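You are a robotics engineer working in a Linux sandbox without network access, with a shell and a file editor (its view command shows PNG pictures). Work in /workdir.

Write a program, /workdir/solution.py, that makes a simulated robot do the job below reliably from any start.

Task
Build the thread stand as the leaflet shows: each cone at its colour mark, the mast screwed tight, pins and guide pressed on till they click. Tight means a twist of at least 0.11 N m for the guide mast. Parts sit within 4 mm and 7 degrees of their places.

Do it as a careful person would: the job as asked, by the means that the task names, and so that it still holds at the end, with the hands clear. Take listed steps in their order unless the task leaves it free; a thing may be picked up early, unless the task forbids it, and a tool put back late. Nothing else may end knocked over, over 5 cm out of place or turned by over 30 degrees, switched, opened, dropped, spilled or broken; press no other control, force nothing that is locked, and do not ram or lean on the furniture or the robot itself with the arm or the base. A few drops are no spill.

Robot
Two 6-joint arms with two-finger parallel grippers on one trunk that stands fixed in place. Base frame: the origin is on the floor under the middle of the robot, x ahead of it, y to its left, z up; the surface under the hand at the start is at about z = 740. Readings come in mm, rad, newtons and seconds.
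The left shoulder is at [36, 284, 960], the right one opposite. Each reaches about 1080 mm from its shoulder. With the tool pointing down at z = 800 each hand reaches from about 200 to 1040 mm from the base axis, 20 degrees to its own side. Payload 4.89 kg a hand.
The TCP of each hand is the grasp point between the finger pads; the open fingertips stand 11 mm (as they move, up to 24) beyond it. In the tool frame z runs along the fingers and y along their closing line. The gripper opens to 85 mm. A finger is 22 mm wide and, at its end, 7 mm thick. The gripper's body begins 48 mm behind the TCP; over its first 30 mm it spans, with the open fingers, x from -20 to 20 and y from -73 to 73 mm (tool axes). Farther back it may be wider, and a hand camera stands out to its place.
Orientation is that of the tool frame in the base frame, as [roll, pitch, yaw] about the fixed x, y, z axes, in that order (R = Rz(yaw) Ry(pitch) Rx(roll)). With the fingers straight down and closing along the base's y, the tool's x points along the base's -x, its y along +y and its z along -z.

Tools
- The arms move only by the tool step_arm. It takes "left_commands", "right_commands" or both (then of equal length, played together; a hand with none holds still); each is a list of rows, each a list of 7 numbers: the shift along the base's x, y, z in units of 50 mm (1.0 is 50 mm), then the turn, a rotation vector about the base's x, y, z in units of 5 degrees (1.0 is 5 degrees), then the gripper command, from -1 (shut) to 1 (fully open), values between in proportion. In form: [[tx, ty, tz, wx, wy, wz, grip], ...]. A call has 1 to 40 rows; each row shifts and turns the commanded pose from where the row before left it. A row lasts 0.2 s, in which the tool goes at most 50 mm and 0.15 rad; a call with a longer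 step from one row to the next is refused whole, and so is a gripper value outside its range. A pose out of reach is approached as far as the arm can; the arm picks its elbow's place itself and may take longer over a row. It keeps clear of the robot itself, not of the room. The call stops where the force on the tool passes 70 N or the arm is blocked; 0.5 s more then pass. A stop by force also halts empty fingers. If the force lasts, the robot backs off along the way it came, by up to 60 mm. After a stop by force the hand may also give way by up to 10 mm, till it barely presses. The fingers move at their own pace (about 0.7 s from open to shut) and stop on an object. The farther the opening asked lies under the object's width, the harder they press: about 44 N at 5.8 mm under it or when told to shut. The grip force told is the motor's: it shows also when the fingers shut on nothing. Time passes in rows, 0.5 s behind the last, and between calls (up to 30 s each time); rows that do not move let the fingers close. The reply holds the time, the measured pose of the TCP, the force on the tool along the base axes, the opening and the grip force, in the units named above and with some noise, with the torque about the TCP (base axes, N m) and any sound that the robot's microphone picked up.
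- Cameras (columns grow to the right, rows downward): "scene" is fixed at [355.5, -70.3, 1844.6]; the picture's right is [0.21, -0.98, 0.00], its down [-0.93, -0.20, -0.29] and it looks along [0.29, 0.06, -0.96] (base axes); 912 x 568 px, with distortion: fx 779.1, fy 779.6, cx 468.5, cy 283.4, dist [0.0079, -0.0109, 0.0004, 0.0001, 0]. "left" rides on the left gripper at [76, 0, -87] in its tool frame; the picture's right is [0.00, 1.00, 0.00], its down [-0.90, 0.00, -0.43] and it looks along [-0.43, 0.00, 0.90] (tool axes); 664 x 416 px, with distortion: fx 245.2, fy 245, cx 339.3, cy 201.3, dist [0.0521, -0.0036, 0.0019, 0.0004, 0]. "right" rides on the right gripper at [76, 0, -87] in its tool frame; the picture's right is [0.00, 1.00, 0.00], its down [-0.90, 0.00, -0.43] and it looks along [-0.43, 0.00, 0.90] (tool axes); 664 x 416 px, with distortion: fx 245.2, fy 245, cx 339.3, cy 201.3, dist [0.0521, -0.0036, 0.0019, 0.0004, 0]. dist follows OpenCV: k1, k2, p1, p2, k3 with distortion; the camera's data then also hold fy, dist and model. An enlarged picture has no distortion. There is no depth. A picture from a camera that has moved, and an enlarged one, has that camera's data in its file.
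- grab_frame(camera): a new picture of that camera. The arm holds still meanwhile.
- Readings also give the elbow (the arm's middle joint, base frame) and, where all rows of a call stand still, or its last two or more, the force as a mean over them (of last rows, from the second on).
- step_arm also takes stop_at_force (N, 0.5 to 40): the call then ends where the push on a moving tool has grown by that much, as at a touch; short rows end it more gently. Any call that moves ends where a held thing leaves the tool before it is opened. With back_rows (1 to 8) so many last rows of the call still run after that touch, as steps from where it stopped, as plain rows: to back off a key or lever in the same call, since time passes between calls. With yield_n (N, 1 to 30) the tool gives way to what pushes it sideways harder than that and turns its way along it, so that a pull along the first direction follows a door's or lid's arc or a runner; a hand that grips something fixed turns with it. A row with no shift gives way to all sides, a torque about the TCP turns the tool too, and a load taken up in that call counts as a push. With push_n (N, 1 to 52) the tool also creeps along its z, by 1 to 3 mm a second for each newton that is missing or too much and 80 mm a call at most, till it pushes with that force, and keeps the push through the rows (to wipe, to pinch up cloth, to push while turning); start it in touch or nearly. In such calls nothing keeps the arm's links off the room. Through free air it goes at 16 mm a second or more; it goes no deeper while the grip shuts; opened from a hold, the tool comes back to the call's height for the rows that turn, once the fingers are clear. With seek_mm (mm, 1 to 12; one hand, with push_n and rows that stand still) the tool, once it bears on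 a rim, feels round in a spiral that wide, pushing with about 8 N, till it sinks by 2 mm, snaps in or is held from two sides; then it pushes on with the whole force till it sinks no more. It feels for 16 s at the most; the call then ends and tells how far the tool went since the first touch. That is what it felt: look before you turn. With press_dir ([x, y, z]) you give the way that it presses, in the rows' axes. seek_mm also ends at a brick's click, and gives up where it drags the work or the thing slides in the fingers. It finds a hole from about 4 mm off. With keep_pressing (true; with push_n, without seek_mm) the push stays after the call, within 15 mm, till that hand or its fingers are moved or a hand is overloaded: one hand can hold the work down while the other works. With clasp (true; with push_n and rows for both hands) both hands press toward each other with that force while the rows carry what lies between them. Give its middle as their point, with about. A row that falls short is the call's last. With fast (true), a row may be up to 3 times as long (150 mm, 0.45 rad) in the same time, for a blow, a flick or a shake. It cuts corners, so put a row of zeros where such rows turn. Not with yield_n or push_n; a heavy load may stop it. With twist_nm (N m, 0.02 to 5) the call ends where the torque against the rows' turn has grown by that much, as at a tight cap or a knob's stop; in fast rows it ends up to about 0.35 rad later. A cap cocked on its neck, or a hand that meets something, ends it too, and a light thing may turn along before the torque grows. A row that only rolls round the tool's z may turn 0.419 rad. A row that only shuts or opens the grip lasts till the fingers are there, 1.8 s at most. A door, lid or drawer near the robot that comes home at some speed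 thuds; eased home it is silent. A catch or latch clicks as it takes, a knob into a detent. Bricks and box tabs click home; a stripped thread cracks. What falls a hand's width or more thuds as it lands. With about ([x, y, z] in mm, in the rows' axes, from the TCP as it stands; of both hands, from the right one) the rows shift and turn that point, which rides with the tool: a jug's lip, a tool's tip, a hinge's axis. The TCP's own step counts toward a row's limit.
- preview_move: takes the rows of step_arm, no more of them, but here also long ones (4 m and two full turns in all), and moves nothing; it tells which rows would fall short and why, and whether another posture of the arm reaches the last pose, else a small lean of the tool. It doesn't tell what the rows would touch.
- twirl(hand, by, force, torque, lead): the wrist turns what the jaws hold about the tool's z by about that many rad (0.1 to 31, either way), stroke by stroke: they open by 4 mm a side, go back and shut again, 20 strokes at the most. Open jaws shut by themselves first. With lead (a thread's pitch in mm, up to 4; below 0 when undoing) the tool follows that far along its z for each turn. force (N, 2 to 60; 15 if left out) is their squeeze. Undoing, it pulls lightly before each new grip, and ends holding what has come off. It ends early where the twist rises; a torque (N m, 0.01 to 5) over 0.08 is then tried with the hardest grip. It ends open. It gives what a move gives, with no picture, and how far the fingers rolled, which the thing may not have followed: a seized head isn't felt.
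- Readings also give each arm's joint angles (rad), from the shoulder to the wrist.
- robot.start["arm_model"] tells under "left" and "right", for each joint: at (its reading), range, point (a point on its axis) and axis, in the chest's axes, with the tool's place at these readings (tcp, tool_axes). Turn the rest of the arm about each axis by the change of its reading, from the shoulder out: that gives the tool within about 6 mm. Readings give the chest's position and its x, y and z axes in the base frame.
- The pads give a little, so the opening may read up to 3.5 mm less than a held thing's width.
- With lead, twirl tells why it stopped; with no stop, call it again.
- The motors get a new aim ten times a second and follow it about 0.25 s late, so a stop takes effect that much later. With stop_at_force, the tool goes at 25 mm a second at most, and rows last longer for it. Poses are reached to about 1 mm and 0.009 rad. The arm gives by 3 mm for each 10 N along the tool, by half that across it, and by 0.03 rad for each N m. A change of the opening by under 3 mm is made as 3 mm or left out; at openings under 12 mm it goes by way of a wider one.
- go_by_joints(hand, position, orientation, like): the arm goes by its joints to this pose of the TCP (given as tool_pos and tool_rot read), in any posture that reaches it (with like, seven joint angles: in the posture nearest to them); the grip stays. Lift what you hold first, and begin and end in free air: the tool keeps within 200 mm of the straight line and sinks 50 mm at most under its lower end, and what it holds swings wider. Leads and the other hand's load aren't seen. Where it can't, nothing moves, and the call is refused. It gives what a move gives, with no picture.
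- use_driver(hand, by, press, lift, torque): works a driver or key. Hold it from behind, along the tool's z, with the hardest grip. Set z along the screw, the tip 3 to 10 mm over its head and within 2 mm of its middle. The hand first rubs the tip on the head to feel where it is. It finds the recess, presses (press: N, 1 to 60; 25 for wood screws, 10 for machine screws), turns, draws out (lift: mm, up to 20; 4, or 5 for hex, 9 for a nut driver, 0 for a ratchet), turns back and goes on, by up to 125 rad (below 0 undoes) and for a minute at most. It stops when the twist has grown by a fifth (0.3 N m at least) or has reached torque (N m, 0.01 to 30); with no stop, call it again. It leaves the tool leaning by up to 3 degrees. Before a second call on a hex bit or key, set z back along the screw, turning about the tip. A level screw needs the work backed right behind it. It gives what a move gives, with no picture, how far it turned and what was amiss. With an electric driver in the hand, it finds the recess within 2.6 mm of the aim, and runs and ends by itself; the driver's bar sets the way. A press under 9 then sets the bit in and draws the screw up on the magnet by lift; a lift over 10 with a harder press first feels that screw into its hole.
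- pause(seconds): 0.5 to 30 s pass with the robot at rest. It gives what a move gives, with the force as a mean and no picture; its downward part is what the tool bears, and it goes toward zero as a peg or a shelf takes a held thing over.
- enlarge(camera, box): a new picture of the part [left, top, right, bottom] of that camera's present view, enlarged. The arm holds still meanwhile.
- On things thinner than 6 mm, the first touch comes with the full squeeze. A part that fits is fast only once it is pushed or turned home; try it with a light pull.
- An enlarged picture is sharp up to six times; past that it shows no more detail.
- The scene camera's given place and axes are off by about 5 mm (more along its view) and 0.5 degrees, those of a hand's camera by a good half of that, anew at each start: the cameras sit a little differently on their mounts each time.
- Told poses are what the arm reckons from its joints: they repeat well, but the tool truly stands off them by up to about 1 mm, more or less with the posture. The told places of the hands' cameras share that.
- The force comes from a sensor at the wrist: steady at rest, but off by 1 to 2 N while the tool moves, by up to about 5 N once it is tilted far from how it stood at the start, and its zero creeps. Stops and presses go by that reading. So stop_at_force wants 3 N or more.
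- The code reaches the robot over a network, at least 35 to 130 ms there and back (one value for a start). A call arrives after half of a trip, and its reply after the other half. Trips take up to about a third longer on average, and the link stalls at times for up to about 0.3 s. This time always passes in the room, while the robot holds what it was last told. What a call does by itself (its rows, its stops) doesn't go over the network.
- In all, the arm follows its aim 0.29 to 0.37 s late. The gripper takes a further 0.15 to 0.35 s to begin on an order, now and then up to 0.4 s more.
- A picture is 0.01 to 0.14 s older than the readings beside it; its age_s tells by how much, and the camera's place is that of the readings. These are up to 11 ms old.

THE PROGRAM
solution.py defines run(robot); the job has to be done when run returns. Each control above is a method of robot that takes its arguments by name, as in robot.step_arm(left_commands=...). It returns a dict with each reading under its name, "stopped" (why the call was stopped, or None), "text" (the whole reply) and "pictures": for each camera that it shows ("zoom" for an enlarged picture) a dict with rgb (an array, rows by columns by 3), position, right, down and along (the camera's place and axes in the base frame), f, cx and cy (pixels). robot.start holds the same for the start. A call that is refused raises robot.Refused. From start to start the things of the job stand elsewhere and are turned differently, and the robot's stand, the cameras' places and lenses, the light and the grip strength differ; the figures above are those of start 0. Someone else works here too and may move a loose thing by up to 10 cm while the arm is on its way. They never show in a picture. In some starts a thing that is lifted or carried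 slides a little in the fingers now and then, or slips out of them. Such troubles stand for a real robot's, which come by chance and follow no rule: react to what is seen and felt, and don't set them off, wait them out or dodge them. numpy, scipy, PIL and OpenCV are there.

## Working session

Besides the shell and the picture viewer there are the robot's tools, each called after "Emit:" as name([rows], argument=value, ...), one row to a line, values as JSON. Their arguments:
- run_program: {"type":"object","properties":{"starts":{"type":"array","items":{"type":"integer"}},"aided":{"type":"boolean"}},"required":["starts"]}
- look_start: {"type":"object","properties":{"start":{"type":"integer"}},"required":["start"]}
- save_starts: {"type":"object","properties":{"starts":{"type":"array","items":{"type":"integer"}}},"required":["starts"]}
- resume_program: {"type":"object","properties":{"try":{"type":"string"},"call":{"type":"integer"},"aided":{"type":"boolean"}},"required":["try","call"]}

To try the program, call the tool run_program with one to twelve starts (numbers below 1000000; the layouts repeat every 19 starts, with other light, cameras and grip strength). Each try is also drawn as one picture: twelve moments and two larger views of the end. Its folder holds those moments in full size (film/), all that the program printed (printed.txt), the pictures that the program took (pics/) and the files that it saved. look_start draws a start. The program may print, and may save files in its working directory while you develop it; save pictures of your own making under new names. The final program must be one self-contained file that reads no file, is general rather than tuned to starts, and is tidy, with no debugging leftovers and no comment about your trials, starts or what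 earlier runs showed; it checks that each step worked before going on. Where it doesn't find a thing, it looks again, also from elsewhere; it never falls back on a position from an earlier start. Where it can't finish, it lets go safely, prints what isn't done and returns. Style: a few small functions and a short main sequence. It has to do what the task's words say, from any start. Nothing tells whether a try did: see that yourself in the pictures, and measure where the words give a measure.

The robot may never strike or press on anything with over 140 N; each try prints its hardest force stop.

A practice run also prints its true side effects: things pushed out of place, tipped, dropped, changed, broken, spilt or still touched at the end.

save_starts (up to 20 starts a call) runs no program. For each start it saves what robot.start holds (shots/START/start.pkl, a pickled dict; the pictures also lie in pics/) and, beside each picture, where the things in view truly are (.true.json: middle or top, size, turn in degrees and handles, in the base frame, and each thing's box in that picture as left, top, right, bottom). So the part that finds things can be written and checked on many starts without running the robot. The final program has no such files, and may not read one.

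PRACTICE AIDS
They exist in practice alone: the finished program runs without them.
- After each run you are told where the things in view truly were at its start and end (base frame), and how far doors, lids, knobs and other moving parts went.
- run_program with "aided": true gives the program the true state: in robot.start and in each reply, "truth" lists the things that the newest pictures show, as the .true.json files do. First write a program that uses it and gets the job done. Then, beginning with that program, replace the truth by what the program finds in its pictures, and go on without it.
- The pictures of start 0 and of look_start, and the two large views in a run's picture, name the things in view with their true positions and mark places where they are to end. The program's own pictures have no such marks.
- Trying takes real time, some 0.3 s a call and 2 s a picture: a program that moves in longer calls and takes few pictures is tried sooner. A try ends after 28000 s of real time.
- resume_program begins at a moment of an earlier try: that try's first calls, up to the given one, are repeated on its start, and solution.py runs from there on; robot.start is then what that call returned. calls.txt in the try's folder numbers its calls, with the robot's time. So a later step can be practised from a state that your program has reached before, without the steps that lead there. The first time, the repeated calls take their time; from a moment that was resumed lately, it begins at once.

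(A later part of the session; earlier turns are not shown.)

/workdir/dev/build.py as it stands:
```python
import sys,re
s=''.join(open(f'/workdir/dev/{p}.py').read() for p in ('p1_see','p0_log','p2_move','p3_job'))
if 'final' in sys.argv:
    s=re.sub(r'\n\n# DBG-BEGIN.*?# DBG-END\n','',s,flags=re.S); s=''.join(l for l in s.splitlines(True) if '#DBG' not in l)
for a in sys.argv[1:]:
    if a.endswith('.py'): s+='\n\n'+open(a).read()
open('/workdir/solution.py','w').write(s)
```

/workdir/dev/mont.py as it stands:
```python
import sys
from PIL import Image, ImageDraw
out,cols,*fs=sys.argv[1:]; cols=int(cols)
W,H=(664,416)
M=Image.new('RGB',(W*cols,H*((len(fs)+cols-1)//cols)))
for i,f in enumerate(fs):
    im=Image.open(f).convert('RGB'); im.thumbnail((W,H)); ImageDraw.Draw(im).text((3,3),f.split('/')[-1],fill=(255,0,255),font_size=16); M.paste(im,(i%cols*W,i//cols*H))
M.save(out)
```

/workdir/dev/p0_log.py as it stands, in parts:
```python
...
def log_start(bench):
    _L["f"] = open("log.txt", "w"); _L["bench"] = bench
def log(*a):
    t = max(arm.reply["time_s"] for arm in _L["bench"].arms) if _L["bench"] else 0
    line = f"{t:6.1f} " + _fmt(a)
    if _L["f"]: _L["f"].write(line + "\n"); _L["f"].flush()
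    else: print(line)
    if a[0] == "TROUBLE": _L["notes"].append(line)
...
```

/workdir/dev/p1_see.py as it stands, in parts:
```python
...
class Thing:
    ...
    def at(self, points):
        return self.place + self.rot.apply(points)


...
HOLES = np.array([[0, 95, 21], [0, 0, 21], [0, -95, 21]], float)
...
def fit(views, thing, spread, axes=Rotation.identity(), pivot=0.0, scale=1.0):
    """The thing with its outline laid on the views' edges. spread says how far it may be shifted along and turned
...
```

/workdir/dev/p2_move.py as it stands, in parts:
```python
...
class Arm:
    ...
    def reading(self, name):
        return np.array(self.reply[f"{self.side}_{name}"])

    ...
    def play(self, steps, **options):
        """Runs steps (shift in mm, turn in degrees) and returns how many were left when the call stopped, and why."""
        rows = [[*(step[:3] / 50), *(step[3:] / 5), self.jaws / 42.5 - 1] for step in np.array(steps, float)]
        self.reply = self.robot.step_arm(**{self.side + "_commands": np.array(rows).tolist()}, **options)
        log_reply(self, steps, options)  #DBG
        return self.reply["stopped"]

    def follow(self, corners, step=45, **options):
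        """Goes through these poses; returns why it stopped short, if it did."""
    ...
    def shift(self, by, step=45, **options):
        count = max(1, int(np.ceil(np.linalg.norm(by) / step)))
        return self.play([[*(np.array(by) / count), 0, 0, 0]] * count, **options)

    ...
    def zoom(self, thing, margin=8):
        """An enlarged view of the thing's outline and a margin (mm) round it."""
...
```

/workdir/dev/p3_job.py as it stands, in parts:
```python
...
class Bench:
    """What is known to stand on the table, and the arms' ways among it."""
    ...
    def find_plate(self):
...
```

```bash
cd /workdir; for s in 0 12 3; do echo "--- $s"; grep -v survey runs/009_start$s/log.txt | cut -c1-200 | head -42; done
```

```text
--- 0
  40.8 calib 21 [-0.2 -1.3 -0.8 -0.2 0.1 -0.1 -2.9 -2.5 0.8 -0.3] [0.08, 0.26]
  56.9 calib 20 [2.5 0.6 -2.5 0.2 0.1 -0.0 -1.4 -1.3 0.5 -0.4] [0.07, 0.18]
  56.9 marks ['yellow', 'red', 'blue'] [652.5 -86.0 740.0]
  56.9 == ('pin', 0)
  56.9 grasp pin left [807.8 176.9 821.0 -60.0  0.0  0.0] 39
  61.7   truth pin [0.8 3.8 -0.0] tilt 0 yaw -89.0
  61.7 seen [808.7 179.7 746.0] [0.9 2.8 0.0] [-0.3 -0.2 0.0] 0.69
  66.3   truth pin [0.0 0.7 -0.0] tilt 0 yaw -89.0
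  66.3 low [0.1 -0.1 0.7 0.3 0.1 0.1] [-0.3 0.1 0.0] 0.64
  73.5 socket [-0.5 0.6 0.0] 0.93
  73.5   truth pin [0.3 0.9 0.5] tilt 1 yaw -29.0
  73.5 held [(([-0.7, 1.1, -0.5]), ([0.3, 0.4, 0.0]), 0.7), (([-4.6, 1.8, -0.3]), ([0.6, 2.3, -0.0]), 0.71)]
  78.7 peck (0, 0) [0.7 -0.0 -3.8] [0.7 0.2 0.1]
  81.0   reply left snap None [654.7  7.9 821.2  0.1  0.4  0.5] [-4.6 4.6 34.8] 11.9 43.9
  81.0 press [1.4 0.4 -0.7] snap [-4.6 4.6 34.8]
  83.8 pull 34.7 [-2.2 5.2 29.1]
  87.0 press [3.5 0.4 -8.7] None [-2.3 4.4 43.1]
  89.8 pull 42.7 [-0.6 3.4 36.1]
  92.9 press [3.4  0.5 -18.1] None [-1.8 4.4 43.2]
  95.7 pull 43.5 [0.2 3.5 37.3]
  96.6 TROUBLE the pin does not click home
  97.5 way [0.0  0.0 116.0  0.0  0.0  0.0] [809.0 179.0 871.4  0.3  0.1 -0.1] -2
 100.8   reply left pop None [805.8 178.7 869.6  0.2 -0.7 -0.2] [-0.3 0.1 0.0] 11.9 43.2
 129.4 == ('pin', 0)
 129.4 grasp pin left [812.5 132.0 821.0 -60.0  0.0  0.0] 35
 137.1   truth pin [-4.9 -2.3 1.0] tilt 5 yaw -88.0
 137.1 seen [809.7 130.7 746.0] [-2.8 -1.3 0.0] [3.5 -2.6 0.0] 0.71
 141.7   truth pin [0.2 2.2 1.1] tilt 5 yaw -88.0
 141.7 low [-0.1 0.1 -0.5 -0.3 0.3 0.1] [0.2 -0.2 0.0] 0.53
 149.0 socket [-5.2 -0.5 0.0] 0.92
 149.0   truth pin [-2.4 -0.3 1.1] tilt 4 yaw -33.0
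 149.0 held [(([0.8, -1.3, 0.3]), ([-0.9, -0.4, -0.0]), 0.06), (([1.3, -1.0, 0.5]), ([-0.4, -0.8, 0.0]), 0.05)]
 152.7 peck (0, 0) [0.1 -0.1 -0.3] [-0.1 -0.5 -0.3]
 156.5 peck (1, 0) [0.8 0.1 -0.5] [0.1 -0.1 0.0]
 160.2 peck (-1, 0) [-0.9 -0.2 -0.3] [-0.5 -0.3 0.5]
 164.1 peck (0, 1) [-0.2 1.0 -0.3] [0.2 0.1 -0.1]
 168.0 peck (0, -1) [0.4 -0.7 -0.3] [-0.1 -0.4 0.3]
 171.7 peck (1, 1) [1.2 0.5 -0.5] [-0.4 -0.1 -0.1]
 176.4 peck (-1, -1) [-0.8 -0.8 -0.3] [0.3 -0.4 -0.3]
 181.0 peck (1, -1) [1.6 -0.5 -0.4] [0.0 -0.2 -0.7]
 185.6 peck (-1, 1) [-0.7 1.0 -0.4] [0.0 0.4 -0.1]
 189.4 peck (2, 0) [2.6 -0.4 -0.5] [-0.6 0.3 -0.1]
--- 12
  39.4 calib 21 [-1.1 -0.2 -3.0 0.1 -0.1 0.1 -3.5 2.0 1.6 0.1] [0.08, 0.2]
  57.6 calib 20 [2.3 1.9 -1.2 0.1 0.5 -0.3 -3.4 0.0 0.1 -0.0] [0.07, 0.15]
  57.6 marks ['yellow', 'red', 'blue'] [802.5 66.2 740.0]
  57.6 == ('pin', 0)
  57.6 grasp pin left [939.9 442.7 821.0 -60.0  0.0  0.0] 39
  63.1   truth pin [-5.2 -0.7 -0.4] tilt 0 yaw -81.0
  63.1 seen [936.8 441.3 746.0] [-3.1 -1.3 0.0] [-0.8 -0.2 0.0] 0.72
  67.9   truth pin [-2.0 -0.0 -0.3] tilt 0 yaw -81.0
  67.9 low [-0.2 0.1 -0.2 0.1 -0.2 0.1] [0.3 -0.2 0.0] 0.76
  76.1 socket [0.4 0.6 0.0] 0.94
  76.1   truth pin [-1.5 0.7 0.8] tilt 1 yaw -22.0
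  76.1 held [(([3.2, 1.0, 0.6]), ([-0.5, -1.2, 0.0]), 0.45), (([5.7, 1.5, 1.4]), ([-0.3, -3.0, 0.0]), 0.41)]
  80.8 peck (0, 0) [0.2 -0.2 0.4] [0.1 0.5 0.6]
  84.5 peck (1, 0) [0.8 0.3 0.3] [-0.4 0.1 0.3]
  88.4 peck (-1, 0) [-1.5 -0.2 0.3] [-0.2 0.0 0.6]
  93.3 peck (0, 1) [0.1 1.7 0.4] [0.1 0.1 0.8]
  99.2 peck (0, -1) [0.5 -0.8 0.5] [-0.1 0.1 1.1]
 103.1 peck (1, 1) [0.5 0.7 0.5] [0.0 0.0 0.4]
 110.0 peck (-1, -1) [-0.5 -1.3 0.3] [0.2 0.2 0.9]
 116.9 peck (1, -1) [1.5 -1.6 0.3] [0.0 0.1 0.5]
 120.6 peck (-1, 1) [-0.8 1.1 0.4] [0.3 0.4 0.3]
 126.7 peck (2, 0) [1.9 0.2 0.2] [-0.1 0.5 0.7]
 130.6 peck (-2, 0) [-2.6 -0.2 0.4] [0.1 0.3 0.5]
 133.6 socket [-0.1 -0.1 0.0] 0.93
 133.6   truth pin [-3.6 -2.0 -0.5] tilt 2 yaw -21.0
 133.6 held [(([-0.2, 0.5, -0.1]), ([0.5, -0.2, 0.0]), 0.55), (([0.4, 0.5, -0.0]), ([0.2, -0.5, -0.0]), 0.0)]
 137.6 peck (0, 0) [-0.1 -0.2 -0.0] [0.2 0.4 1.2]
 141.4 peck (1, 0) [0.9 0.2 -0.0] [-0.3 0.5 0.9]
 146.2 peck (-1, 0) [-1.5 -0.3 -0.0] [-0.2 0.2 1.2]
 151.0 peck (0, 1) [0.5 0.8 -0.0] [0.4 -0.1 0.9]
 154.9 peck (0, -1) [0.2 -0.5 0.1] [0.3 0.2 0.5]
 158.8 peck (1, 1) [0.5 0.6 0.1] [0.4 0.5 0.3]
 165.7 peck (-1, -1) [-0.7 -1.0 -0.0] [0.4 0.4 1.1]
 169.6 peck (1, -1) [1.5 -0.9 -0.1] [0.1 0.6 0.6]
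 173.4 peck (-1, 1) [-1.7 0.6 0.2] [-0.4 -0.1 1.1]
 179.2 peck (2, 0) [2.1 0.3 -0.1] [0.1 0.8 0.8]
 183.1 peck (-2, 0) [-2.0 -0.2 0.1] [-0.3 0.3 1.0]
 186.2 socket [-0.1 0.0 0.0] 0.92
 186.2   truth pin [-3.7 -1.4 -0.1] tilt 2 yaw -21.0
 186.2 held [(([-0.9, 0.3, 0.2]), ([0.2, 0.3, -0.0]), 0.61), (([-2.5, -2.3, 4.8]), ([-1.3, -1.6, -0.0]), 0.51)]
 191.2 peck (0, 0) [0.4 -0.2 0.2] [-0.1 -0.1 0.5]
 195.0 peck (1, 0) [1.3 0.4 0.1] [-0.2 -0.1 0.5]
--- 3
  40.7 calib 21 [-0.7 -0.9 0.1 -0.2 0.1 0.0 4.2 -1.2 1.0 0.2] [0.07, 0.26]
  57.8 calib 20 [-1.3 -1.2 -9.6 0.3 0.1 -0.2 2.5 -0.1 0.6 -0.1] [0.06, 0.17]
  57.8 marks ['yellow', 'red', 'blue'] [658.0 64.0 740.0]
  57.8 == ('pin', 0)
  57.8 grasp pin left [731.3 392.6 821.0 -75.0  0.0  0.0] 39
  63.5   truth pin [7.2 13.3 0.1] tilt 0 yaw -91.0
  63.5 seen [730.8 399.2 746.0] [-0.5 6.6 0.0] [-1.2 -1.6 0.0] 0.44
  68.3   truth pin [9.2 5.6 0.1] tilt 0 yaw -91.0
  68.3 low [0.3 0.2 0.2 0.1 -0.1 0.0] [1.4 0.1 0.0] 0.18
  68.3 TROUBLE the pin is not between the jaws
  93.3 == ('pin', 0)
  93.3 grasp pin left [745.2 401.8 821.0 60.0  0.0  0.0] 35
  99.8   truth pin [-6.7 4.1 0.1] tilt 0 yaw -91.0
  99.8 seen [740.9 406.3 746.0] [-4.3 4.5 0.0] [3.0 -2.0 0.0] 0.37
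 104.7   truth pin [-0.6 2.4 0.2] tilt 0 yaw -91.0
 104.7 low [0.6 0.0 -0.6 0.2 -0.0 -0.0] [2.7 5.0 0.0] 0.65
 112.8 socket [-0.2 0.6 0.0] 0.96
 112.8   truth pin [-3.9 0.8 0.5] tilt 4 yaw -151.0
 112.8 held [(([0.0, 0.0, 0.0]), ([0.0, 0.0, 0.0]), 0.0), (([0.0, 0.0, 0.0]), ([0.0, 0.0, 0.0]), 0.0)]
 117.7 peck (0, 0) [0.1 0.2 -0.3] [0.0 0.0 0.6]
 122.8 peck (1, 0) [1.3 0.3 -0.4] [-0.2 0.3 -0.1]
 126.9 peck (-1, 0) [-0.2 -0.5 -0.2] [0.3 -0.2 0.2]
 131.1 peck (0, 1) [-0.2 1.0 -0.4] [-0.2 0.1 -0.2]
 135.2 peck (0, -1) [0.7 -1.0 -0.3] [-0.8 0.2 0.1]
 139.0 peck (1, 1) [1.2 1.0 -0.4] [-0.2 0.3 -0.2]
 143.0 peck (-1, -1) [-0.9 -1.0 -0.4] [-0.4 0.5 0.0]
 147.1 peck (1, -1) [0.9 -1.1 -0.4] [-0.1 0.2 0.4]
 151.1 peck (-1, 1) [-0.9 0.7 -0.2] [-0.1 0.1 0.2]
 157.1 peck (2, 0) [1.6 -0.2 -0.6] [0.2 0.4 -0.1]
 161.3 peck (-2, 0) [-1.5 0.1 -0.2] [0.0 -0.2 -0.8]
 164.4 socket [0.0 -0.2 0.0] 0.96
 164.4   truth pin [-3.5 -0.1 1.0] tilt 4 yaw -150.0
 164.4 held [(([0.0, 0.0, 0.0]), ([0.0, 0.0, 0.0]), 0.0), (([0.0, 0.0, 0.0]), ([0.0, 0.0, 0.0]), 0.0)]
 169.2 peck (0, 0) [0.2 0.1 -0.3] [0.4 -0.2 0.3]
 176.3 peck (1, 0) [1.4 -0.1 -0.4] [-0.2 -0.2 0.3]
 180.1 peck (-1, 0) [-1.4 -0.0 -0.4] [-0.2 -0.2 0.2]
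 184.3 peck (0, 1) [0.1 0.9 -0.5] [-0.3 0.4 -0.3]
 188.3 peck (0, -1) [0.6 -1.0 -0.4] [0.0 -0.3 -0.5]
 192.3 peck (1, 1) [0.4 0.6 -0.4] [0.3 0.1 -0.2]
 196.3 peck (-1, -1) [-0.9 -0.9 -0.3] [0.1 0.4 -0.5]
 200.2 peck (1, -1) [0.8 -0.8 -0.5] [-0.1 0.2 0.2]
 205.4 peck (-1, 1) [-1.4 1.2 0.0] [-0.2 -0.1 0.1]
```

```bash
cd /workdir; for s in 0 12 3; do ls runs/009_start$s/pics/*zoom.png | head -6 | tr '\n' ' '; done; python3 dev/mont.py view/m.png 3 $(ls runs/009_start0/pics/*zoom.png | head -4 | sed 3d) $(ls runs/009_start12/pics/*zoom.png | head -4 | sed 3d) $(ls runs/009_start3/pics/*zoom.png | head -6 | sed '2,3d;5d')
```

```text
runs/009_start0/pics/051_zoom.png runs/009_start0/pics/054_zoom.png runs/009_start0/pics/061_zoom.png runs/009_start0/pics/062_zoom.png runs/009_start0/pics/112_zoom.png runs/009_start0/pics/116_zoom.png runs/009_start12/pics/048_zoom.png runs/009_start12/pics/051_zoom.png runs/009_start12/pics/058_zoom.png runs/009_start12/pics/059_zoom.png runs/009_start12/pics/116_zoom.png runs/009_start12/pics/117_zoom.png runs/009_start3/pics/050_zoom.png runs/009_start3/pics/053_zoom.png runs/009_start3/pics/082_zoom.png runs/009_start3/pics/085_zoom.png runs/009_start3/pics/092_zoom.png runs/009_start3/pics/093_zoom.png 
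```

View /workdir/view/m.png

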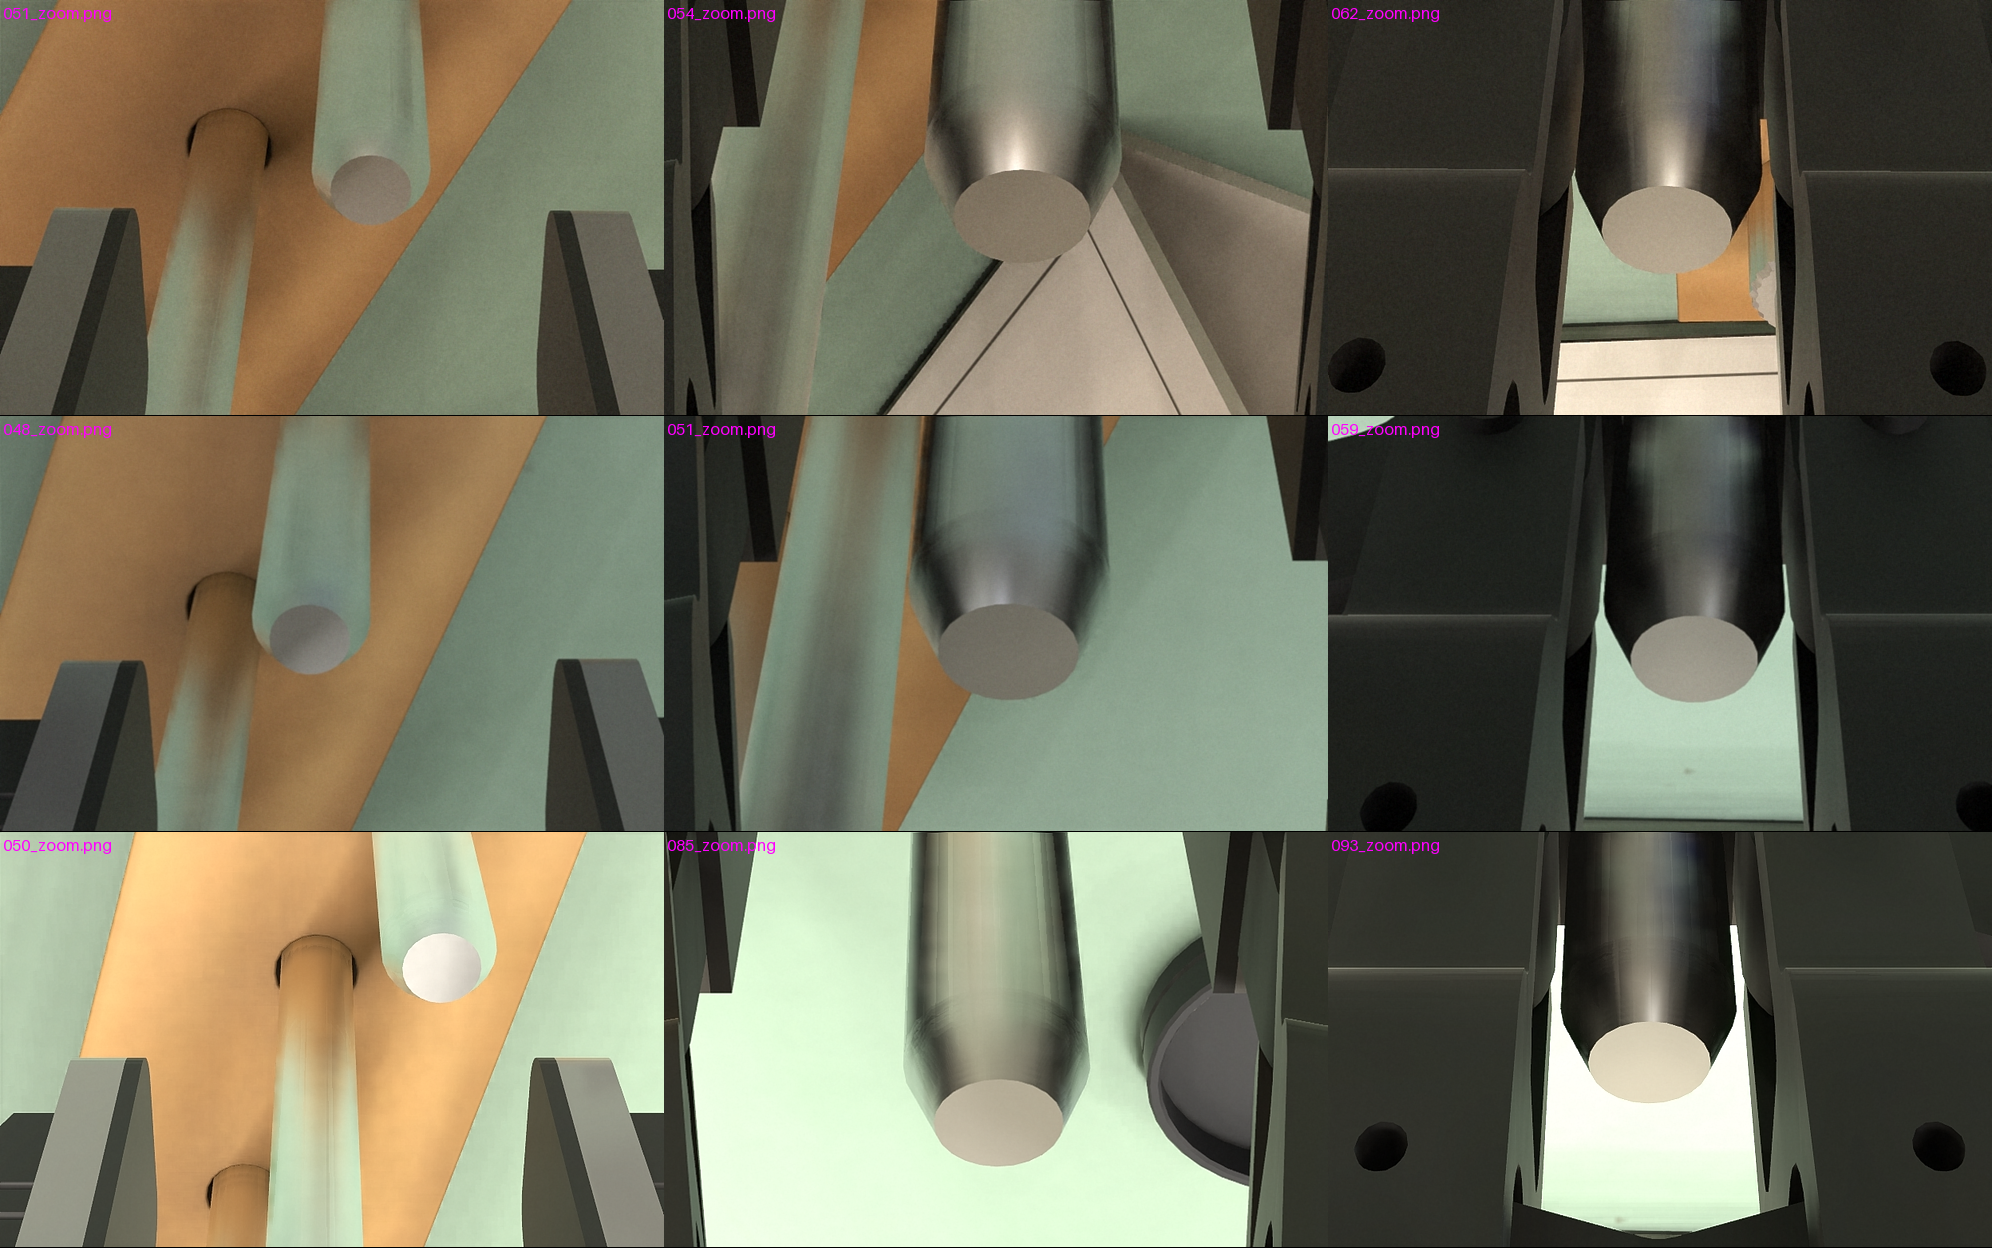

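```bash
cd /workdir; ls runs; ls dev; grep -l -i "lattice\|fine" dev/*.py runs/00[1-7]*/solution.py | head
```

```text
002_start0
003_start0
004_start0
005_start0
006_start0
006_start1
006_start10
006_start12
006_start2
006_start3
006_start4
006_start5
006_start6
006_start7
006_start8
006_start9
007_start0
008_start0
008_start12
008_start3
009_start0
009_start12
009_start3
C.pkl
a1.py
a2.py
a3.py
a4.py
a5.py
base.py
build.py
cam.py
data.py
e1.py
e2.py
e3.py
e4.py
e5.py
lay.pkl
lay.py
log.txt
mock.py
mont.py
off.py
p0_log.py
p1_see.py
p2_move.py
p3_job.py
q0.npy
t1.py
t2.py
t3.py
t4.py
t5.py
t6.py
t7.py
dev/p1_see.py
```

```bash
cd /workdir/dev; cat > x1.py <<'E'
def run(robot):
    bench = Bench(robot); log_start(bench); arm = bench.arms[0]
    arm.follow([np.array([700, 100, 1000, 0, 0, 0.])]); arm.play(np.zeros((3, 6)))
    np.set_printoptions(precision=2)
    def series(name, step, n, axis):
        p0 = arm.pose; out = []
        for i in range(n):
            arm.play([step]); out.append(arm.pose - p0)
        out = np.array(out); log(name, out[:, axis], "others", abs(np.delete(out, axis, 1)).max(0))
    series("x+.2", [.2,0,0,0,0,0], 16, 0); series("x-.2", [-.2,0,0,0,0,0], 12, 0)
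    series("y+.2", [0,.2,0,0,0,0], 16, 1); series("z-.3", [0,0,-.3,0,0,0], 10, 2)
    series("ry+.15", [0,0,0,0,-.15,0], 10, 4); series("rz+.15", [0,0,0,0,0,.15], 10, 3)
    for i in range(6):
        p = arm.pose; t=arm.reply["time_s"]; arm.shift([0.4,0,0]); a = arm.pose-p; arm.play(np.zeros((3,6))); log("settle", a, arm.pose-p)
E
python3 build.py x1.py
```

```text
(no output)
```

Emit:
run_program(starts=[1])

```text
start 1: the program ran to its end; ended at 85 s after 88 calls; force stops 0; side effects: none; picture: runs/010_start1/film.png
truly, at the start (base frame, mm): spool dish middle [705.0, 187.0, 745.0], turned 102.0 degrees; felt pad middle [575.0, 86.0, 744.0], turned 24.0 degrees; cone holder middle [617.0, -61.0, 760.0], turned -12.0 degrees; yellow thread cone middle [901.0, -340.0, 795.0], turned 127.0 degrees; spool dish middle [934.0, 27.0, 745.0], turned 8.0 degrees; felt pad middle [612.0, 269.0, 744.0], turned 126.0 degrees; cone holder middle [916.0, -69.0, 760.0], turned 64.0 degrees; red thread cone middle [993.0, -486.0, 795.0], turned -176.0 degrees; spool dish middle [753.0, 442.0, 745.0], turned 62.0 degrees; felt pad middle [616.0, 378.0, 744.0], turned -9.0 degrees; cone holder middle [774.0, -383.0, 760.0], turned 176.0 degrees; blue thread cone middle [645.0, -228.0, 795.0], turned -103.0 degrees; spool pin middle [804.0, 310.0, 798.0], turned -59.0 degrees; spool pin middle [829.0, 268.0, 798.0], turned -59.0 degrees; spool pin middle [853.0, 227.0, 798.0], turned -59.0 degrees; guide mast middle [881.0, 181.0, 841.0], turned -59.0 degrees
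truly, at the end (base frame, mm): spool dish middle [705.0, 187.0, 745.0], turned 102.0 degrees; felt pad middle [575.0, 86.0, 744.0], turned 24.0 degrees; cone holder middle [617.0, -61.0, 760.0], turned -12.0 degrees; yellow thread cone middle [901.0, -340.0, 795.0], turned 127.0 degrees; spool dish middle [934.0, 27.0, 745.0], turned 8.0 degrees; felt pad middle [612.0, 269.0, 744.0], turned 126.0 degrees; cone holder middle [916.0, -69.0, 760.0], turned 64.0 degrees; red thread cone middle [993.0, -486.0, 795.0], turned -176.0 degrees; spool dish middle [753.0, 442.0, 745.0], turned 62.0 degrees; felt pad middle [616.0, 378.0, 744.0], turned -9.0 degrees; cone holder middle [774.0, -383.0, 760.0], turned 176.0 degrees; blue thread cone middle [645.0, -228.0, 795.0], turned -103.0 degrees; spool pin middle [804.0, 310.0, 798.0], turned -59.0 degrees; spool pin middle [829.0, 268.0, 798.0], turned -59.0 degrees; spool pin middle [853.0, 227.0, 798.0], turned -59.0 degrees; guide mast middle [881.0, 181.0, 841.0], turned -59.0 degrees
```

```bash
cd /workdir; cat runs/010_start1/log.txt
```

```text
  19.6 x+.2 [0.00 -0.10 0.00 0.00 0.00 0.70 0.70 0.70 1.40 1.40 1.40 2.30 2.30 2.30 2.30 2.30] others [1.00 0.20 0.00 0.00 0.00]
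  30.3 x-.2 [0.00 0.00 0.00 0.00 0.00 -0.80 -0.80 -0.80 -0.80 -1.40 -1.40 -1.40] others [0.60 0.30 0.00 0.00 0.00]
  44.7 y+.2 [-0.40 -0.40 -0.40 -0.30 0.60 0.50 0.50 0.50 0.50 1.80 1.90 1.90 1.90 1.90 2.70 2.60] others [0.90 0.70 0.00 0.00 0.00]
  53.7 z-.3 [0.00 -1.10 -1.10 -1.10 -2.40 -2.40 -2.40 -2.40 -3.30 -3.30] others [0.20 0.20 0.00 0.00 0.00]
  62.6 ry+.15 [0.00 0.00 0.57 0.52 0.52 0.92 0.92 1.20 1.20 1.60] others [0.30 0.20 0.20 0.07 0.23]
  71.6 rz+.15 [0.00 0.00 0.47 0.47 0.47 0.98 0.98 0.98 1.50 1.50] others [0.00 0.10 0.10 0.00 0.00]
  73.8 settle [1.30 -0.20 0.00 0.00 0.00 0.00] [1.20 -0.30 0.10 0.00 0.00 0.00]
  76.0 settle [0.00 0.00 0.00 0.00 0.00 0.00] [0.00 0.00 0.00 0.00 0.00 0.00]
  78.2 settle [0.00 0.00 0.00 0.00 0.00 0.00] [0.00 0.00 0.00 0.00 0.00 0.00]
  80.4 settle [0.80 0.60 0.00 0.00 0.00 0.00] [0.80 0.50 0.10 0.00 0.00 0.00]
  82.6 settle [0.40 -0.60 -0.20 0.00 0.00 0.00] [0.40 -0.50 -0.10 0.00 0.00 0.00]
  84.8 settle [0.00 0.00 0.00 0.00 0.00 0.00] [0.00 0.00 0.00 0.00 0.00 0.00]
```

```bash
cd /workdir/dev; cat > x1.py <<'E'
def run(robot):
    bench = Bench(robot); log_start(bench); arm = bench.arms[0]
    bench.find_plate(); hole = Thing("hole", bench.plate.at(HOLES[1]))
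    arm.follow([np.r_[hole.place + [0, 0, 260], 0, 0, 0], np.r_[hole.place + [10, 0, 110], 0, 0, 0]]); arm.play(np.zeros((3, 6)))
    np.set_printoptions(precision=2)
    hole = fit([arm.zoom(hole, 16)], hole, [4, 4, 0, 0, 0, 0])
    cmd = np.zeros(3); p0 = arm.place
    for step in [[.3, 0, 0]] * 8 + [[0, .3, 0]] * 8 + [[0, 0, -.5]] * 4 + [[-.4, -.3, 0]] * 4:
        arm.play([[*step, 0, 0, 0]]); cmd += step
        seen = fit([arm.zoom(hole)], hole, [.7, .7, 0, 0, 0, 0])
        log(cmd, arm.place - p0, "hole", (seen.place - hole.place)[:2], np.round(arm.reading("joint angles") / 0.001534, 1))
E
python3 build.py x1.py
```

```text
(no output)
```

Emit:
run_program(starts=[1], aided=true)

```text
start 1: the program crashed; ended at 11 s after 8 calls; force stops 0; side effects: none; picture: runs/011_start1/film.png
truly, at the start (base frame, mm): spool dish middle [705.0, 187.0, 745.0], turned 102.0 degrees; felt pad middle [575.0, 86.0, 744.0], turned 24.0 degrees; cone holder middle [617.0, -61.0, 760.0], turned -12.0 degrees; yellow thread cone middle [901.0, -340.0, 795.0], turned 127.0 degrees; spool dish middle [934.0, 27.0, 745.0], turned 8.0 degrees; felt pad middle [612.0, 269.0, 744.0], turned 126.0 degrees; cone holder middle [916.0, -69.0, 760.0], turned 64.0 degrees; red thread cone middle [993.0, -486.0, 795.0], turned -176.0 degrees; spool dish middle [753.0, 442.0, 745.0], turned 62.0 degrees; felt pad middle [616.0, 378.0, 744.0], turned -9.0 degrees; cone holder middle [774.0, -383.0, 760.0], turned 176.0 degrees; blue thread cone middle [645.0, -228.0, 795.0], turned -103.0 degrees; spool pin middle [804.0, 310.0, 798.0], turned -59.0 degrees; spool pin middle [829.0, 268.0, 798.0], turned -59.0 degrees; spool pin middle [853.0, 227.0,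 798.0], turned -59.0 degrees; guide mast middle [881.0, 181.0, 841.0], turned -59.0 degrees
truly, at the end (base frame, mm): spool dish middle [705.0, 187.0, 745.0], turned 102.0 degrees; felt pad middle [575.0, 86.0, 744.0], turned 24.0 degrees; cone holder middle [617.0, -61.0, 760.0], turned -12.0 degrees; yellow thread cone middle [901.0, -340.0, 795.0], turned 127.0 degrees; spool dish middle [934.0, 27.0, 745.0], turned 8.0 degrees; felt pad middle [612.0, 269.0, 744.0], turned 126.0 degrees; cone holder middle [916.0, -69.0, 760.0], turned 64.0 degrees; red thread cone middle [993.0, -486.0, 795.0], turned -176.0 degrees; spool dish middle [753.0, 442.0, 745.0], turned 62.0 degrees; felt pad middle [616.0, 378.0, 744.0], turned -9.0 degrees; cone holder middle [774.0, -383.0, 760.0], turned 176.0 degrees; blue thread cone middle [645.0, -228.0, 795.0], turned -103.0 degrees; spool pin middle [804.0, 310.0, 798.0], turned -59.0 degrees; spool pin middle [829.0, 268.0, 798.0], turned -59.0 degrees; spool pin middle [853.0, 227.0, 798.0], turned -59.0 degrees; guide mast middle [881.0, 181.0, 841.0], turned -59.0 degrees
Traceback (most recent call last):
  File "solution.py", line 1088, in run
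    log(cmd, arm.place - p0, "hole", (seen.place - hole.place)[:2], np.round(arm.reading("joint angles") / 0.001534, 1))
    ~~~^^^^^^^^^^^^^^^^^^^^^^^^^^^^^^^^^^^^^^^^^^^^^^^^^^^^^^^^^^^^^^^^^^^^^^^^^^^^^^^^^^^^^^^^^^^^^^^^^^^^^^^^^^^^^^^^^
  File "solution.py", line 378, in log
    if a[0] == "TROUBLE": _L["notes"].append(line)
       ^^^^^^^^^^^^^^^^^
ValueError: The truth value of an array with more than one element is ambiguous. Use a.any() or a.all()
```

```bash
cd /workdir; cat runs/011_start1/log.txt
```

```text
  11.1 [0.30 0.00 0.00] [0.10 0.20 0.10] hole [0.04 -0.08] [271.80 618.60  0.00 563.20 1181.90 1024.10 271.80]
```

```bash
cd /workdir/dev; sed -i 's/if a\[0\] == "TROUBLE"/if isinstance(a[0], str) and a[0] == "TROUBLE"/' p0_log.py; python3 build.py x1.py
```

```text
(no output)
```

Emit:
run_program(starts=[1], aided=true)

```text
start 1: the program ran to its end; ended at 35 s after 54 calls; force stops 0; side effects: none; picture: runs/012_start1/film.png
truly, at the start (base frame, mm): spool dish middle [705.0, 187.0, 745.0], turned 102.0 degrees; felt pad middle [575.0, 86.0, 744.0], turned 24.0 degrees; cone holder middle [617.0, -61.0, 760.0], turned -12.0 degrees; yellow thread cone middle [901.0, -340.0, 795.0], turned 127.0 degrees; spool dish middle [934.0, 27.0, 745.0], turned 8.0 degrees; felt pad middle [612.0, 269.0, 744.0], turned 126.0 degrees; cone holder middle [916.0, -69.0, 760.0], turned 64.0 degrees; red thread cone middle [993.0, -486.0, 795.0], turned -176.0 degrees; spool dish middle [753.0, 442.0, 745.0], turned 62.0 degrees; felt pad middle [616.0, 378.0, 744.0], turned -9.0 degrees; cone holder middle [774.0, -383.0, 760.0], turned 176.0 degrees; blue thread cone middle [645.0, -228.0, 795.0], turned -103.0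 degrees; spool pin middle [804.0, 310.0, 798.0], turned -59.0 degrees; spool pin middle [829.0, 268.0, 798.0], turned -59.0 degrees; spool pin middle [853.0, 227.0, 798.0], turned -59.0 degrees; guide mast middle [881.0, 181.0, 841.0], turned -59.0 degrees
truly, at the end (base frame, mm): spool dish middle [705.0, 187.0, 745.0], turned 102.0 degrees; felt pad middle [575.0, 86.0, 744.0], turned 24.0 degrees; cone holder middle [617.0, -61.0, 760.0], turned -12.0 degrees; yellow thread cone middle [901.0, -340.0, 795.0], turned 127.0 degrees; spool dish middle [934.0, 27.0, 745.0], turned 8.0 degrees; felt pad middle [612.0, 269.0, 744.0], turned 126.0 degrees; cone holder middle [916.0, -69.0, 760.0], turned 64.0 degrees; red thread cone middle [993.0, -486.0, 795.0], turned -176.0 degrees; spool dish middle [753.0, 442.0, 745.0], turned 62.0 degrees; felt pad middle [616.0, 378.0, 744.0], turned -9.0 degrees; cone holder middle [774.0, -383.0, 760.0], turned 176.0 degrees; blue thread cone middle [645.0, -228.0, 795.0], turned -103.0 degrees; spool pin middle [804.0, 310.0, 798.0], turned -59.0 degrees; spool pin middle [829.0, 268.0, 798.0], turned -59.0 degrees; spool pin middle [853.0, 227.0, 798.0], turned -59.0 degrees; guide mast middle [881.0, 181.0, 841.0], turned -59.0 degrees
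```

```bash
cd /workdir; cat runs/012_start1/log.txt | cut -c8- | sed 's/0 / /g'
```

```text
[0.3 0.0 0.00] [0.0 0.0 -0.10] hole [-0.0 -0.01] [271.8 618.6  0.0 563.2 1181.9 1024.1 271.80]
[0.6 0.0 0.00] [0.7 0.5 0.10] hole [-0.21 0.16] [271.8 619.9  0.0 560.6 1181.2 1024.1 271.80]
[0.9 0.0 0.00] [0.7 0.5 0.00] hole [-0.19 0.22] [271.8 619.9  0.0 561.9 1181.2 1024.1 271.80]
[1.2 0.0 0.00] [1.2 -0.3 0.10] hole [-0.03 0.24] [271.8 621.3  0.0 557.4 1178.6 1024.1 271.80]
[1.5 0.0 0.00] [1.2 -0.2 0.10] hole [-0.02 0.30] [271.8 621.3  0.0 557.4 1178.6 1024.1 271.80]
[1.8 0.0 0.00] [2.1 0.1 0.20] hole [0.04 0.07] [270.5 622.6  0.0 556.1 1178.6 1024.1 270.50]
[2.1 0.0 0.00] [2.1 0.1 0.20] hole [0.06 0.10] [270.5 622.6  0.0 556.1 1178.6 1024.1 270.50]
[2.4 0.0 0.00] [2.1 0.1 0.20] hole [0.05 0.09] [270.5 622.6  0.0 556.1 1178.6 1024.1 270.50]
[2.4 0.3 0.00] [2.1 0.1 0.20] hole [0.05 0.09] [270.5 622.6  0.0 556.1 1178.6 1024.1 270.50]
[2.4 0.6 0.00] [2.8 0.7 0.00] hole [-0.03 0.10] [270.5 623.2  0.0 555.4 1177.3 1024.1 270.50]
[2.4 0.9 0.00] [2.8 0.7 0.00] hole [-0.03 0.12] [270.5 623.2  0.0 555.4 1177.3 1024.1 270.50]
[2.4 1.2 0.00] [2.8 0.7 0.00] hole [-0.01 0.17] [270.5 623.2  0.0 555.4 1177.3 1024.1 270.50]
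[2.4 1.5 0.00] [2.2 1.7 0.00] hole [-0.11 0.30] [269.9 621.3  0.0 558.7 1179.9 1024.1 269.90]
[2.4 1.8 0.00] [2.2 1.7 0.00] hole [-0.09 0.21] [269.9 621.3  0.0 558.7 1179.9 1024.1 269.90]
[2.4 2.1 0.00] [2.2 1.7 0.00] hole [-0.08 0.29] [269.9 621.3  0.0 558.7 1179.9 1024.1 269.90]
[2.4 2.4 0.00] [2.3 2.7 0.30] hole [-0.08 0.17] [269.9 619.9  0.0 560.6 1181.2 1024.1 269.90]
[2.4 2.4 -0.50] [2.2 2.5 0.10] hole [0.01 0.17] [269.9 619.9  0.0 560.6 1181.2 1024.1 269.90]
[2.4 2.4 -1.00] [2.3 2.6 -0.70] hole [0.03 0.25] [269.9 621.3  0.0 560.6 1181.9 1024.1 269.90]
[2.4 2.4 -1.50] [2.3 2.6 -0.70] hole [-0.0 0.25] [269.9 621.3  0.0 560.6 1181.9 1024.1 269.90]
[2.4 2.4 -2.00] [2.4 2.6 -2.10] hole [-0.08 0.08] [269.9 621.3  0.0 561.9 1183.2 1024.1 269.90]
[2.0 2.1 -2.00] [2.4 2.6 -2.10] hole [-0.07 0.09] [269.9 621.3  0.0 561.9 1183.2 1024.1 269.90]
[1.6 1.8 -2.00] [1.4 1.9 -2.10] hole [-0.06 0.29] [269.9 619.9  0.0 563.2 1183.2 1024.1 269.90]
[1.2 1.5 -2.00] [1.5 1.9 -2.10] hole [0.0 0.24] [269.9 619.9  0.0 563.2 1183.2 1024.1 269.90]
[0.8 1.2 -2.00] [0.6 1.3 -2.00] hole [-0.03 0.07] [270.5 619.9  0.0 564.5 1184.5 1024.1 270.50]
```

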